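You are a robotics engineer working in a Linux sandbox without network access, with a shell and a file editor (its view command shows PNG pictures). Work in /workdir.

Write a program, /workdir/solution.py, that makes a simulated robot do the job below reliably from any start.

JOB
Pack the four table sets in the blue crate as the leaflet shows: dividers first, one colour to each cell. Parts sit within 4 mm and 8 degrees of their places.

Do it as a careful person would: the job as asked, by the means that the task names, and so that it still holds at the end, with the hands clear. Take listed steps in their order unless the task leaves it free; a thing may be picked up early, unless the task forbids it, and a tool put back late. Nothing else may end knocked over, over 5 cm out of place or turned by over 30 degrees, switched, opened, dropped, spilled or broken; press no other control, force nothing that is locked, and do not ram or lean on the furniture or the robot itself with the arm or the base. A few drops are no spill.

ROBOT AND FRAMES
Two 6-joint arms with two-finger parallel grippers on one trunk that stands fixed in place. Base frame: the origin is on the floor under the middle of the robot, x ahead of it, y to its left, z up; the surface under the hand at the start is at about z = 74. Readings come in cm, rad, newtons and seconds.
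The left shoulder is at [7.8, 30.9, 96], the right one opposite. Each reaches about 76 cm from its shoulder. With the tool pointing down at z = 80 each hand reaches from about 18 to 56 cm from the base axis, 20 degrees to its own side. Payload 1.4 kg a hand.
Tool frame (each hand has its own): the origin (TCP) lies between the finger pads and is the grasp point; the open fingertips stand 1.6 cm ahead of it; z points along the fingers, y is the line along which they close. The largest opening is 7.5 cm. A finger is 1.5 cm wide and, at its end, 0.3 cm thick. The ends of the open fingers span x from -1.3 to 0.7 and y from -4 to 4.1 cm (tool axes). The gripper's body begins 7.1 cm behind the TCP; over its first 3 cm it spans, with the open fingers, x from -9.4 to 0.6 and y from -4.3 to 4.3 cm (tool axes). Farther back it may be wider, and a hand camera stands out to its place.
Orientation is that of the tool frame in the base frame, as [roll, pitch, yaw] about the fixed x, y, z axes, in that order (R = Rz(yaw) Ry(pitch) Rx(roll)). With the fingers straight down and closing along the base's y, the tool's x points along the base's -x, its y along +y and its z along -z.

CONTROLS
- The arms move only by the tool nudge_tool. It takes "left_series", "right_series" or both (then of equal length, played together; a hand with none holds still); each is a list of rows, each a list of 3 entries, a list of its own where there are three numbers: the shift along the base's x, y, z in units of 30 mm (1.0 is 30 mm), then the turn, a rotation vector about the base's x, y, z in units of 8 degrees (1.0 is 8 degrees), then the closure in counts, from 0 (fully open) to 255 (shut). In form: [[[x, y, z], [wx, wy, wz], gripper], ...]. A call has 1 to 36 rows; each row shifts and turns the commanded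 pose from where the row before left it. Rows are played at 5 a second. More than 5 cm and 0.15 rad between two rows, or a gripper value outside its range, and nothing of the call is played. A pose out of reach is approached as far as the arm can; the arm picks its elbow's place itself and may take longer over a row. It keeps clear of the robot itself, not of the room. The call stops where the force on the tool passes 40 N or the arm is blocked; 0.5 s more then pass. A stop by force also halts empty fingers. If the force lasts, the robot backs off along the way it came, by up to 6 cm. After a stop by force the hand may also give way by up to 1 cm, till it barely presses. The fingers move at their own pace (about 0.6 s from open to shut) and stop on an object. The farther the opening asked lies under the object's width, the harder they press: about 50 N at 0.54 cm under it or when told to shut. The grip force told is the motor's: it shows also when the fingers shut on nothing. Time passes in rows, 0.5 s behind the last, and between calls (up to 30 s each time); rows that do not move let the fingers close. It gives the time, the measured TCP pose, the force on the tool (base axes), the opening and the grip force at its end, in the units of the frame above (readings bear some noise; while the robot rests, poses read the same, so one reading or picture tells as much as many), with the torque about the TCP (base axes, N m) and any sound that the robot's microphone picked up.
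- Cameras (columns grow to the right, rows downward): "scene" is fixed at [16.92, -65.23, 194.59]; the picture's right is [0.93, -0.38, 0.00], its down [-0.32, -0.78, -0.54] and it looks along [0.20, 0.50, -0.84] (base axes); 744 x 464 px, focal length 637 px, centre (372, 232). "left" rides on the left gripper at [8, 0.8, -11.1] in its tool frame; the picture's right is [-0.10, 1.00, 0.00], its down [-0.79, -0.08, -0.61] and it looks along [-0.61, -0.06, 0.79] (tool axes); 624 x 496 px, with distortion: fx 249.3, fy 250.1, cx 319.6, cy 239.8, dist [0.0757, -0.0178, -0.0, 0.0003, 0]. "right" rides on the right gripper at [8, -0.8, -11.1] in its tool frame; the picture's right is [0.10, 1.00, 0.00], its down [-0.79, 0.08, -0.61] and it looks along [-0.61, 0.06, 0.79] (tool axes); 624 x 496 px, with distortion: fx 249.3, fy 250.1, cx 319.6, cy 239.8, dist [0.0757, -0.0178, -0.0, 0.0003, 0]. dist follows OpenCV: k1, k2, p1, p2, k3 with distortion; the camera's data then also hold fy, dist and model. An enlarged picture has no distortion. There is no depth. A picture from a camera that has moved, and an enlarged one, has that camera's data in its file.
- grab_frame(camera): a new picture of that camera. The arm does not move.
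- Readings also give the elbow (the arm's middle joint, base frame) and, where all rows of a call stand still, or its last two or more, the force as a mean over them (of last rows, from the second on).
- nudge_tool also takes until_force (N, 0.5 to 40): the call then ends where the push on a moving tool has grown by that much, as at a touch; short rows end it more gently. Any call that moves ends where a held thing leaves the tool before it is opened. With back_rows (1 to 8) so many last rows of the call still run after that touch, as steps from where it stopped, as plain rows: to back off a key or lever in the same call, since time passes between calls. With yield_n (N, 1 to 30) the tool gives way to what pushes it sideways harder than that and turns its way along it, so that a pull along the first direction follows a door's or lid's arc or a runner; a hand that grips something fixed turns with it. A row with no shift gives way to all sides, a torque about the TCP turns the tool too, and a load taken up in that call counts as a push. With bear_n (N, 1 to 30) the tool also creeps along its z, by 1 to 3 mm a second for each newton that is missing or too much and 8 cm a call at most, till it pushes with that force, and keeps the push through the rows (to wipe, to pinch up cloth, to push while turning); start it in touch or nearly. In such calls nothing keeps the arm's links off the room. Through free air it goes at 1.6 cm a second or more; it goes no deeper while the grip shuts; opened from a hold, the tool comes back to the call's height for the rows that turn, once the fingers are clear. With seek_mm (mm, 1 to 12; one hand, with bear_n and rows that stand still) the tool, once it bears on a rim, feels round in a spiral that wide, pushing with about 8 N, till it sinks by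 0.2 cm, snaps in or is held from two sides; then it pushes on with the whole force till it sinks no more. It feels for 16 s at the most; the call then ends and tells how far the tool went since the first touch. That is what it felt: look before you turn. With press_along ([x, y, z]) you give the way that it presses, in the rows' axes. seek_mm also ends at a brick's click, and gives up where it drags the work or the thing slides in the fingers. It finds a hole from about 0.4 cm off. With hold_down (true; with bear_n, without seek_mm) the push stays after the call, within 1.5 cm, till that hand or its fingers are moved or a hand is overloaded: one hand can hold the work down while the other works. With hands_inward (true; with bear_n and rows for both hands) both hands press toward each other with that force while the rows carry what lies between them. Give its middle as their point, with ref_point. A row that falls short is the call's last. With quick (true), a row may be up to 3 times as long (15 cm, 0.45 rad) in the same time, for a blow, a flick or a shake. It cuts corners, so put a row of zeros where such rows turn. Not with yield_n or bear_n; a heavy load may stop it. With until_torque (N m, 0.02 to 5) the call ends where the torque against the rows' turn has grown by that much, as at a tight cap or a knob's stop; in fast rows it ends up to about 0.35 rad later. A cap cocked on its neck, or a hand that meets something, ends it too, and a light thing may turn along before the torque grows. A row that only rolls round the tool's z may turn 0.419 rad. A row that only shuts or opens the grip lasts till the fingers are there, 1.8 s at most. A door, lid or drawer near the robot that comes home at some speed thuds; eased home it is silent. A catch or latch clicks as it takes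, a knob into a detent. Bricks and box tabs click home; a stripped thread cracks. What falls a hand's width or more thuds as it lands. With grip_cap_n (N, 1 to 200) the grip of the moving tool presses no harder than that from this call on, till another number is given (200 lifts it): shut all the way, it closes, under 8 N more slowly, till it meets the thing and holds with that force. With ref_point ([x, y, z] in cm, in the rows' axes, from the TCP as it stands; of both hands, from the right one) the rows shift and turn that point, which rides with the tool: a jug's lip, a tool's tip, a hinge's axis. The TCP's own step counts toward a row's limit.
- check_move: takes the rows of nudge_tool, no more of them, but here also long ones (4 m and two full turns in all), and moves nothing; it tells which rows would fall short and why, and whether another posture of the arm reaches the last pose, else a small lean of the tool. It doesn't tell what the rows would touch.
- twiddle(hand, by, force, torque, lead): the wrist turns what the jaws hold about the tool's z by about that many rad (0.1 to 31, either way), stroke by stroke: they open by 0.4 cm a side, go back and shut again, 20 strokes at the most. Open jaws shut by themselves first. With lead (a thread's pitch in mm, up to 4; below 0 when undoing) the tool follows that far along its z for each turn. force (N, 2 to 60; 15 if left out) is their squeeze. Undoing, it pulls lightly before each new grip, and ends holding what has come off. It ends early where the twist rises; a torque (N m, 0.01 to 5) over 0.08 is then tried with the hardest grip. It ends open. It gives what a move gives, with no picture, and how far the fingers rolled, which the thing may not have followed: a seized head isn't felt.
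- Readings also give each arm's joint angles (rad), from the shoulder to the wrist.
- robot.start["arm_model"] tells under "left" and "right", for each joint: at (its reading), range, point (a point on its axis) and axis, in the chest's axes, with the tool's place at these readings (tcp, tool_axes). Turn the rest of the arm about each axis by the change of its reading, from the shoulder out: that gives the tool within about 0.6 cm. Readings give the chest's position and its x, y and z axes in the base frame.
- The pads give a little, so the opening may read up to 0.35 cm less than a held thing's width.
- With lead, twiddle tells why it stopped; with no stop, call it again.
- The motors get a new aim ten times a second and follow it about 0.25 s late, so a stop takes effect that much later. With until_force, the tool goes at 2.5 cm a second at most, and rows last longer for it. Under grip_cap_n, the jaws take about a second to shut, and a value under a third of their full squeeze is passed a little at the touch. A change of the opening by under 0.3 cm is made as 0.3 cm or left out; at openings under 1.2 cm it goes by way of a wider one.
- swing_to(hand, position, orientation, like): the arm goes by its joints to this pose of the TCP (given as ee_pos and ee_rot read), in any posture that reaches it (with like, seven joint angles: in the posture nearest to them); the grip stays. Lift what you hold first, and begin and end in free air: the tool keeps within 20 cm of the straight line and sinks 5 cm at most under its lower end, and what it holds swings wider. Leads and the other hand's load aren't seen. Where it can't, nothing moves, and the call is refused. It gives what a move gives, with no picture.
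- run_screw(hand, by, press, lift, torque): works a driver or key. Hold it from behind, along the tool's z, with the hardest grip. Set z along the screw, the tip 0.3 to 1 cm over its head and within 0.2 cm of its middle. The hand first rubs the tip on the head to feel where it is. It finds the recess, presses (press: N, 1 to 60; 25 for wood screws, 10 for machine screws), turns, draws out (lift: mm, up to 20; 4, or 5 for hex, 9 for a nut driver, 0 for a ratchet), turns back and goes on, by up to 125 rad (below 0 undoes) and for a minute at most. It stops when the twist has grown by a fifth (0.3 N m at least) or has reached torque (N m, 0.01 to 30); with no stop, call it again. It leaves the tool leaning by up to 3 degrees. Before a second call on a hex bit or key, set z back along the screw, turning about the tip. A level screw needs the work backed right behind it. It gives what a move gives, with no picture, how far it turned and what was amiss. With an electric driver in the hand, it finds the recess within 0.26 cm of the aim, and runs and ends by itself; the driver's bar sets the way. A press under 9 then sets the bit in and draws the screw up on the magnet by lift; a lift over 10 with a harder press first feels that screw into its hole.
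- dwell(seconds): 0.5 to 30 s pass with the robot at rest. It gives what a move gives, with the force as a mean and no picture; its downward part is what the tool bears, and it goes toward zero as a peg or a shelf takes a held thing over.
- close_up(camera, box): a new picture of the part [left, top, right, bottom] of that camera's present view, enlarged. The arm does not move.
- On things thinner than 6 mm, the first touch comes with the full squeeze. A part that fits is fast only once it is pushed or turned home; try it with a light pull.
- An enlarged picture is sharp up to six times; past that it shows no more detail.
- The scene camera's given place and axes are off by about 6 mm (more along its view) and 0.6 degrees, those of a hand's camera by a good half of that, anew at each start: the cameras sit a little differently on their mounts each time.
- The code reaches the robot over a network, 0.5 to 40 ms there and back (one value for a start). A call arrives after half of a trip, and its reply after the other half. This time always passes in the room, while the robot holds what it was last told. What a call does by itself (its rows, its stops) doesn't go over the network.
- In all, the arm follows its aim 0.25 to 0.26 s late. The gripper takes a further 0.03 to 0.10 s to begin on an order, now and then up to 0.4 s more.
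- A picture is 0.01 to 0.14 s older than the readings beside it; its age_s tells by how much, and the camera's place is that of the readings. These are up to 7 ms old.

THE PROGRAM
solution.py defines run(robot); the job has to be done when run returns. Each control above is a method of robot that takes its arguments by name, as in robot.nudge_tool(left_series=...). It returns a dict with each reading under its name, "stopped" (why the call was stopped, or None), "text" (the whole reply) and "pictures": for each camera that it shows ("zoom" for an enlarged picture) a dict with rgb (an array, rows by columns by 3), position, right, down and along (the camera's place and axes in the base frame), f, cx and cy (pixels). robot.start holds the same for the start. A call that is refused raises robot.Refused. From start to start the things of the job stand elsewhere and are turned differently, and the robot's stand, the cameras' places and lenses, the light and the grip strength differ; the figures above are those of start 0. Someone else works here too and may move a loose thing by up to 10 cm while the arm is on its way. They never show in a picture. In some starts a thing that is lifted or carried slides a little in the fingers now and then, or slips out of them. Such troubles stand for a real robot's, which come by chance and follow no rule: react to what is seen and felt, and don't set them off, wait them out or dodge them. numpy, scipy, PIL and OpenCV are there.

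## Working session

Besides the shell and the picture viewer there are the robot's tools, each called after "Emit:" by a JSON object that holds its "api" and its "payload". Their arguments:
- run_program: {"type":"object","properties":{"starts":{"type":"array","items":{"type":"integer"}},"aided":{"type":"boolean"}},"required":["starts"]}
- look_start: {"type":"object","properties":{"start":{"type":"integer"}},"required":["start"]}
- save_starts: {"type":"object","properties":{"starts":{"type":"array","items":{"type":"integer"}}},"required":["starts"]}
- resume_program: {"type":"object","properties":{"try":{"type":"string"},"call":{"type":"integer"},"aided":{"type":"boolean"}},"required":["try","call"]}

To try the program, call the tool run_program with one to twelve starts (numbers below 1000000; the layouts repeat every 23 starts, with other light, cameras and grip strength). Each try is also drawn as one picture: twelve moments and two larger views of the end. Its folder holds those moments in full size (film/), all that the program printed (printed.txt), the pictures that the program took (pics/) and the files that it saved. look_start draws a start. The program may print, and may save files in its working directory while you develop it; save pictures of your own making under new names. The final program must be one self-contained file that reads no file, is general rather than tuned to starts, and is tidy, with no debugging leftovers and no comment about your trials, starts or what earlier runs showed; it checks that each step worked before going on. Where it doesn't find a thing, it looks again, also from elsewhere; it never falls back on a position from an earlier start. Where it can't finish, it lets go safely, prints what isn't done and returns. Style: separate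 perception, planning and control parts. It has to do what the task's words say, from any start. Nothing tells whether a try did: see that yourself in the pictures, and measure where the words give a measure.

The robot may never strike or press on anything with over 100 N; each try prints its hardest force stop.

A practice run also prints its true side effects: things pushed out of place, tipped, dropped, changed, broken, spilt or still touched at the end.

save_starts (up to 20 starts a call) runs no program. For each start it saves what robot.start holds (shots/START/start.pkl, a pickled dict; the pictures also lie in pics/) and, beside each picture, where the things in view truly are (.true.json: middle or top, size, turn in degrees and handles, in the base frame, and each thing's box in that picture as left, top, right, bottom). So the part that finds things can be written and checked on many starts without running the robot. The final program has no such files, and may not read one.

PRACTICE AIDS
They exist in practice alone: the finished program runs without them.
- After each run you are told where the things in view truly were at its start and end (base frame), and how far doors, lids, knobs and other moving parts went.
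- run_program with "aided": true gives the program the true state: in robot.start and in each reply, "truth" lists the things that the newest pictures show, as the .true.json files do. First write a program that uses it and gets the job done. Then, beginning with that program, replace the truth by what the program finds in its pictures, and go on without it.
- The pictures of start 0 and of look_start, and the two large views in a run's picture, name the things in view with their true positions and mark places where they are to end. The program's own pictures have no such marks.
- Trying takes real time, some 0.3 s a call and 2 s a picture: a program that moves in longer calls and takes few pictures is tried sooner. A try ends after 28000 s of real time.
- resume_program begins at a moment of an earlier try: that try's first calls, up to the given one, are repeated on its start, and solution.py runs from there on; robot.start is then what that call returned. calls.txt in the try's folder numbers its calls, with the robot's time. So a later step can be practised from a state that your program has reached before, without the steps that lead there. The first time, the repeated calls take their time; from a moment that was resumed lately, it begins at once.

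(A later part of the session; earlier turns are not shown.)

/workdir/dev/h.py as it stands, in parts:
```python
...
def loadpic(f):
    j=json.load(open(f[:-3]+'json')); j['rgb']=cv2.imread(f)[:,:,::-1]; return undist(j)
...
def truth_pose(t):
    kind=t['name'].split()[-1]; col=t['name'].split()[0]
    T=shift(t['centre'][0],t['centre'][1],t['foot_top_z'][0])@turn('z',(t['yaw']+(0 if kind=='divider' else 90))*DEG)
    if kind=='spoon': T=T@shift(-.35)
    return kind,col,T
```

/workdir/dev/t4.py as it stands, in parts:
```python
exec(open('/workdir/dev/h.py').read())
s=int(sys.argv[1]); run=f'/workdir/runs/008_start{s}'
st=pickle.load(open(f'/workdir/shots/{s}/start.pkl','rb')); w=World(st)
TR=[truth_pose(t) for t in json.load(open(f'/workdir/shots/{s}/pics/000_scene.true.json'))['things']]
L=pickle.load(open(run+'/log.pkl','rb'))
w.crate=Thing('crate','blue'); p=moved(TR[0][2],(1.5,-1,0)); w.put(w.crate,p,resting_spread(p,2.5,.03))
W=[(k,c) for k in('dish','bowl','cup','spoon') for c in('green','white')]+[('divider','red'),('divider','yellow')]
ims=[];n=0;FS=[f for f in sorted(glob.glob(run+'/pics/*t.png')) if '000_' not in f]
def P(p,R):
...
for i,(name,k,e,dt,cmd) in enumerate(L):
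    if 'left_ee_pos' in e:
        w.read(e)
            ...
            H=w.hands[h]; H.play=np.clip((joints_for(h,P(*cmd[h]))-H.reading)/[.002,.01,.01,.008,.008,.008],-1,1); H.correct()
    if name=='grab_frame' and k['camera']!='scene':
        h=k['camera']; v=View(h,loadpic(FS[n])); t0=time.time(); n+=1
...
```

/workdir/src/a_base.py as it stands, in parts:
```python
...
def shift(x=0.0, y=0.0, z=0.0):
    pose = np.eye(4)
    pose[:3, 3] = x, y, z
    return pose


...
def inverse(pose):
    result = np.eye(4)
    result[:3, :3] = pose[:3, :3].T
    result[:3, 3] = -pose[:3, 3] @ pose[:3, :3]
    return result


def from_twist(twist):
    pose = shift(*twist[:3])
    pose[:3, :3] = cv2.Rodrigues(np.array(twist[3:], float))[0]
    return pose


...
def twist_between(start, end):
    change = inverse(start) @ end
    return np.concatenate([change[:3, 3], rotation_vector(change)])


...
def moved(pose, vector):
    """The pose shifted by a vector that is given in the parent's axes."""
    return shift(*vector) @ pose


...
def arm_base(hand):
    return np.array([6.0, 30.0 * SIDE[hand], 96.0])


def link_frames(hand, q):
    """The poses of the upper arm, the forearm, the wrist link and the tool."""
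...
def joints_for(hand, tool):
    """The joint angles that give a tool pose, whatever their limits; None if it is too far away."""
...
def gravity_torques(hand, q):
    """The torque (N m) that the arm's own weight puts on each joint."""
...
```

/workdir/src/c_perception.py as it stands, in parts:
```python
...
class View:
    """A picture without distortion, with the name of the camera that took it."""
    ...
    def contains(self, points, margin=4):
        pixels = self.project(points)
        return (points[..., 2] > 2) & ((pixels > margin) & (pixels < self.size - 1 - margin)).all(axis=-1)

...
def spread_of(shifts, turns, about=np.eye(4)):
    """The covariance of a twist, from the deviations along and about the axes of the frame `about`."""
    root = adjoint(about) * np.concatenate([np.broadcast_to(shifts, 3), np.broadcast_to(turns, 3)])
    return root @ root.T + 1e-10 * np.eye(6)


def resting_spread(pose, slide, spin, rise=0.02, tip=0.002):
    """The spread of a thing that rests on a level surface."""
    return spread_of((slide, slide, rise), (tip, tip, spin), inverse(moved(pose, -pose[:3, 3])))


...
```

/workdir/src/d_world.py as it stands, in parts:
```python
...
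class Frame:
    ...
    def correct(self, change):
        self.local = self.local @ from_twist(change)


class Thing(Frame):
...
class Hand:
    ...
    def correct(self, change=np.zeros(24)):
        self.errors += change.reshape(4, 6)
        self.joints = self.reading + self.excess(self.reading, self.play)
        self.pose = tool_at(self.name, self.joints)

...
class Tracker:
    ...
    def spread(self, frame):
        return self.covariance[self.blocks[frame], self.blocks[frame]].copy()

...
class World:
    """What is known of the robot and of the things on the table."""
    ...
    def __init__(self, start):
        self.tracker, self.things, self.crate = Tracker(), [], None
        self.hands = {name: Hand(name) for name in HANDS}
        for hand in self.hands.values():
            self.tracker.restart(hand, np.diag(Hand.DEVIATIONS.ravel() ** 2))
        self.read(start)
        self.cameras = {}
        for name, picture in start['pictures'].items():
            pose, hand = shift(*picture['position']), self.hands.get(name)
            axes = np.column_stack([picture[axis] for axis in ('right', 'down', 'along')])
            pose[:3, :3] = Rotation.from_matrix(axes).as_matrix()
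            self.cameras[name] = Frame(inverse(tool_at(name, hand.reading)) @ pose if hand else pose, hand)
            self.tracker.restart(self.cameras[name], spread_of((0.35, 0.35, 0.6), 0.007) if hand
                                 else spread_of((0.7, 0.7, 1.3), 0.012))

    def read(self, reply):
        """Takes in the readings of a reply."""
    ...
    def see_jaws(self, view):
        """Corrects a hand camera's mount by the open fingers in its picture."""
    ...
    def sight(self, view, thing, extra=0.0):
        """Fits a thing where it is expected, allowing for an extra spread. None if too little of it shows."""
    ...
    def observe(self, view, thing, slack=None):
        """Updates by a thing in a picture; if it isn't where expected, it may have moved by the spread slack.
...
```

View /workdir/dev/a.png

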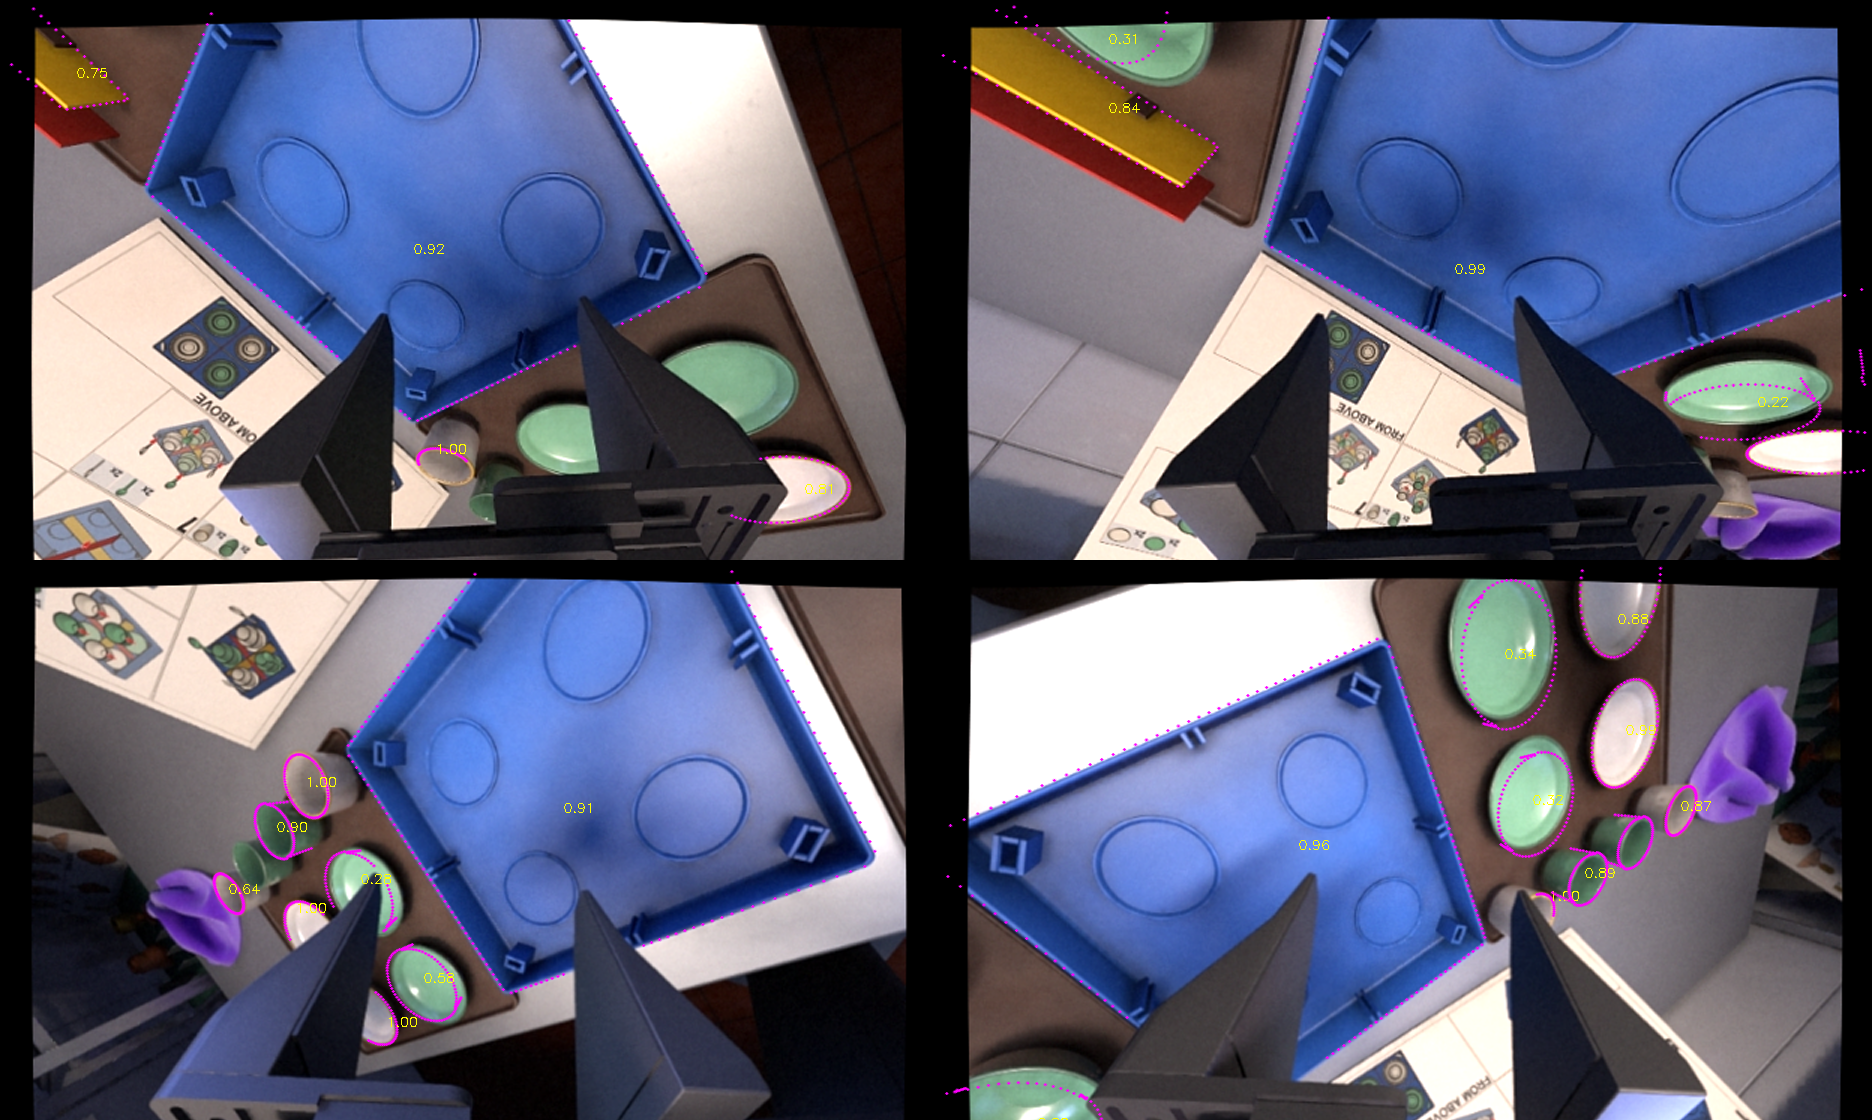

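```bash
cd /workdir; cat > dev/t5.py <<'E'
exec(open('/workdir/dev/h.py').read())
from scipy.optimize import least_squares
def P(p,R):
    T=shift(*p);T[:3,:3]=R;return T
OUT={}
for s in (3,6):
    run=f'/workdir/runs/008_start{s}'
    st=pickle.load(open(f'/workdir/shots/{s}/start.pkl','rb')); w=World(st); M0={h:w.cameras[h].local for h in HANDS}
    TR=[truth_pose(t) for t in json.load(open(f'/workdir/shots/{s}/pics/000_scene.true.json'))['things']]
    L=pickle.load(open(run+'/log.pkl','rb')); TT={}
    for k,c,T in TR:
        if k=='crate' or (c=='white' and k!='spoon'):
            t=Thing(k,c); w.put(t,T,resting_spread(T,.05,.003)); TT[t]=T
    w.crate=w.things[0]
    n=0;FS=[f for f in sorted(glob.glob(run+'/pics/*t.png')) if '000_' not in f]; D=[]
    for i,(name,k,e,dt,cmd) in enumerate(L):
        if 'left_ee_pos' in e:
            w.read(e)
            for h in HANDS:
                H=w.hands[h]; H.play=np.clip((joints_for(h,P(*cmd[h]))-H.reading)/[.002,.01,.01,.008,.008,.008],-1,1); H.correct()
        if name=='grab_frame' and k['camera']!='scene':
            h=k['camera']; pic=loadpic(FS[n]); v=View(h,pic); n+=1; v.contains=lambda p,m=28,v=v:View.contains(v,p,m)
            H=w.hands[h]; q=joints_for(h,P(pic['position'],Rotation.from_matrix(np.c_[pic['right'],pic['down'],pic['along']]).as_matrix())@inverse(M0[h])); H.reading=q; H.correct()
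            if np.trace(w.tracker.spread(w.cameras[h]))>.2: w.see_jaws(v)
            for t in w.things: w.observe(v,t)
            for j,t in enumerate(w.things):
                g=w.sight(v,t,spread_of(.1,.002))
                if g and g.quality>.8 and g.count>40: D.append((h,n,H.reading.copy(),H.play.copy(),j,g))
    OUT[s]=D,[TT[t] for t in w.things],M0,{h:w.cameras[h].local for h in HANDS}
for s,(D,TT,M0,M1) in OUT.items():
  for h in HANDS:
    E=[d for d in D if d[0]==h]; R=[]
    for d in E:
        g=d[5]; I=np.linalg.inv(np.eye(6)+g.information@spread_of(.05,.002)); ev,U=np.linalg.eigh(I@g.information); ev=np.maximum(ev,1e-6)
        R.append(((U*ev**.5).T,(U.T@I@g.pull)/ev**.5*(ev>1e-4),gravity_torques(h,d[2])-[0,9,5,0,0,0]))
    sig=dict(off=np.full(6,.03),mount=np.r_[.1,.1,.1,.006,.006,.006],crate=np.r_[.03,.03,.03,1e-4,1e-4,.005],sag=np.r_[1e-6,.005,.005,.02,.02,1e-6],base=np.r_[.3,.3,.3,.01,.01,.01],back=np.full(6,.01),gs=np.full(6,.01),scale=np.full(6,.02),len=np.full(6,.3))
    for ex in ([],['base'],['scale'],['gs'],['len'],['base','scale','len']):
        use=['off','mount','crate','sag','back']+ex
        def f(x):
            p={k:np.zeros(6) for k in sig}; p.update({k:x[6*i:6*i+6]*sig[k] for i,k in enumerate(use)}); B=shift(*arm_base(h)); B=B@from_twist(p['base'])@inverse(B); o=[x]; C={}
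            for d,(A,b,g) in zip(E,R):
                if d[1] not in C:
                    q=d[2]+p['off']+p['sag']*g+p['back']*d[3]+p['gs']*np.tanh((g+[0,9,5,0,0,0])/.05)+p['scale']*(d[2]-[0,.5,1.5,1,1.57,0])
                    u,fo,wr,T=link_frames(h,q); l=p['len']; T=moved(T,l[0]*u[:3,2]+l[1]*fo[:3,0]+l[2]*wr[:3,0]+l[3]*u[:3,1]+l[4]*np.cross(u[:3,1],Z)+l[5]*wr[:3,2])
                    C[d[1]]=inverse(B@T@M1[h]@from_twist(p['mount']))
                T=TT[d[4]]@from_twist(p['crate']) if d[4]==0 else TT[d[4]]
                o.append(A@twist_between(C[d[1]]@T,d[5].pose)+b)
            return np.concatenate(o)
        r=least_squares(f,np.zeros(6*len(use)),loss='soft_l1',max_nfev=12)
        print(s,h,len(E),ex,'cost %.0f'%r.cost,*[(r.x[6*use.index(k):][:6]*sig[k]*1000).round(0) for k in (ex or ['off','sag','back'])])
E
python3 dev/t5.py
```

```text
3 left 62 [] cost 413 [-15.  27. -38.  51.  -4.  -0.] [ 0. -1.  5.  2. 13. -0.] [-2. -2.  2. -1. -2. -3.]
3 left 62 ['base'] cost 372 [ 797.  227. -112.    2.  -16.    1.]
3 left 62 ['scale'] cost 402 [ -7. -47.   8.  16. -11.   2.]
3 left 62 ['gs'] cost 411 [ 0.  2. -3.  1.  1.  0.]
3 left 62 ['len'] cost 397 [ 205. -201.  383.  195. 1069. -646.]
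3 left 62 ['base', 'scale', 'len'] cost 350 [ 816.   47. -160.    3.  -16.    1.] [  2.  -6.  -4.   7. -11.   1.] [ 231. -113.  -57.  107.  280. -592.]
3 right 49 [] cost 316 [  2. -41.  59. -49.  -6.  51.] [-0.  3. -6. 14. 24. -0.] [-3. -1. -0. -1. -1.  0.]
3 right 49 ['base'] cost 278 [-771. -321. -376.  -13.    5.   -1.]
3 right 49 ['scale'] cost 311 [  8.   7. -10.  -6.  -8.   0.]
3 right 49 ['gs'] cost 306 [ 0. -3.  3.  4.  1.  0.]
3 right 49 ['len'] cost 287 [-408. -199.  629.  202. -291.  408.]
3 right 49 ['base', 'scale', 'len'] cost 270 [-596. -168.   51.  -15.    6.   -1.] [ 5. -7. -9.  0.  2. -1.] [-209.   60.  183.   10.  -11.  271.]
6 left 57 [] cost 246 [ 3. 15. -7.  6. 19. 10.] [-0. -1.  5. -2. -2. -0.] [-2. -2. -0. -1. -1. -2.]
6 left 57 ['base'] cost 223 [ 509. -126. -322.    0.  -13.   -0.]
6 left 57 ['scale'] cost 239 [-3. -9. 10. 10. 10.  1.]
6 left 57 ['gs'] cost 244 [-0.  1. -1.  1.  1.  0.]
6 left 57 ['len'] cost 235 [ 58. 315.  88. -17. 169. 118.]
6 left 57 ['base', 'scale', 'len'] cost 216 [ 256.   61. -162.   -1.  -17.   -0.] [ 1. -8.  0. 11.  6.  1.] [ 13. 308. -41. -76. 100. 136.]
6 right 43 [] cost 228 [ 16.   2.   6. -18.  38. -21.] [-0.  0. -7. 14. 13.  0.] [-2. -1. -0. -0. -2. -1.]
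6 right 43 ['base'] cost 209 [-118.  143. -264.   -6.  -11.    1.]
6 right 43 ['scale'] cost 215 [ 9.  1.  6. 19. -5.  2.]
6 right 43 ['gs'] cost 228 [-0.  0.  1.  0. -1.  0.]
6 right 43 ['len'] cost 222 [-208.   86.  353.  179.  -17.  310.]
6 right 43 ['base', 'scale', 'len'] cost 196 [ 131.  356. -288.   -6.  -11.    0.] [13. 28.  7.  6. -7.  0.] [-160.   78.   78.   27. -144.  -27.]
```

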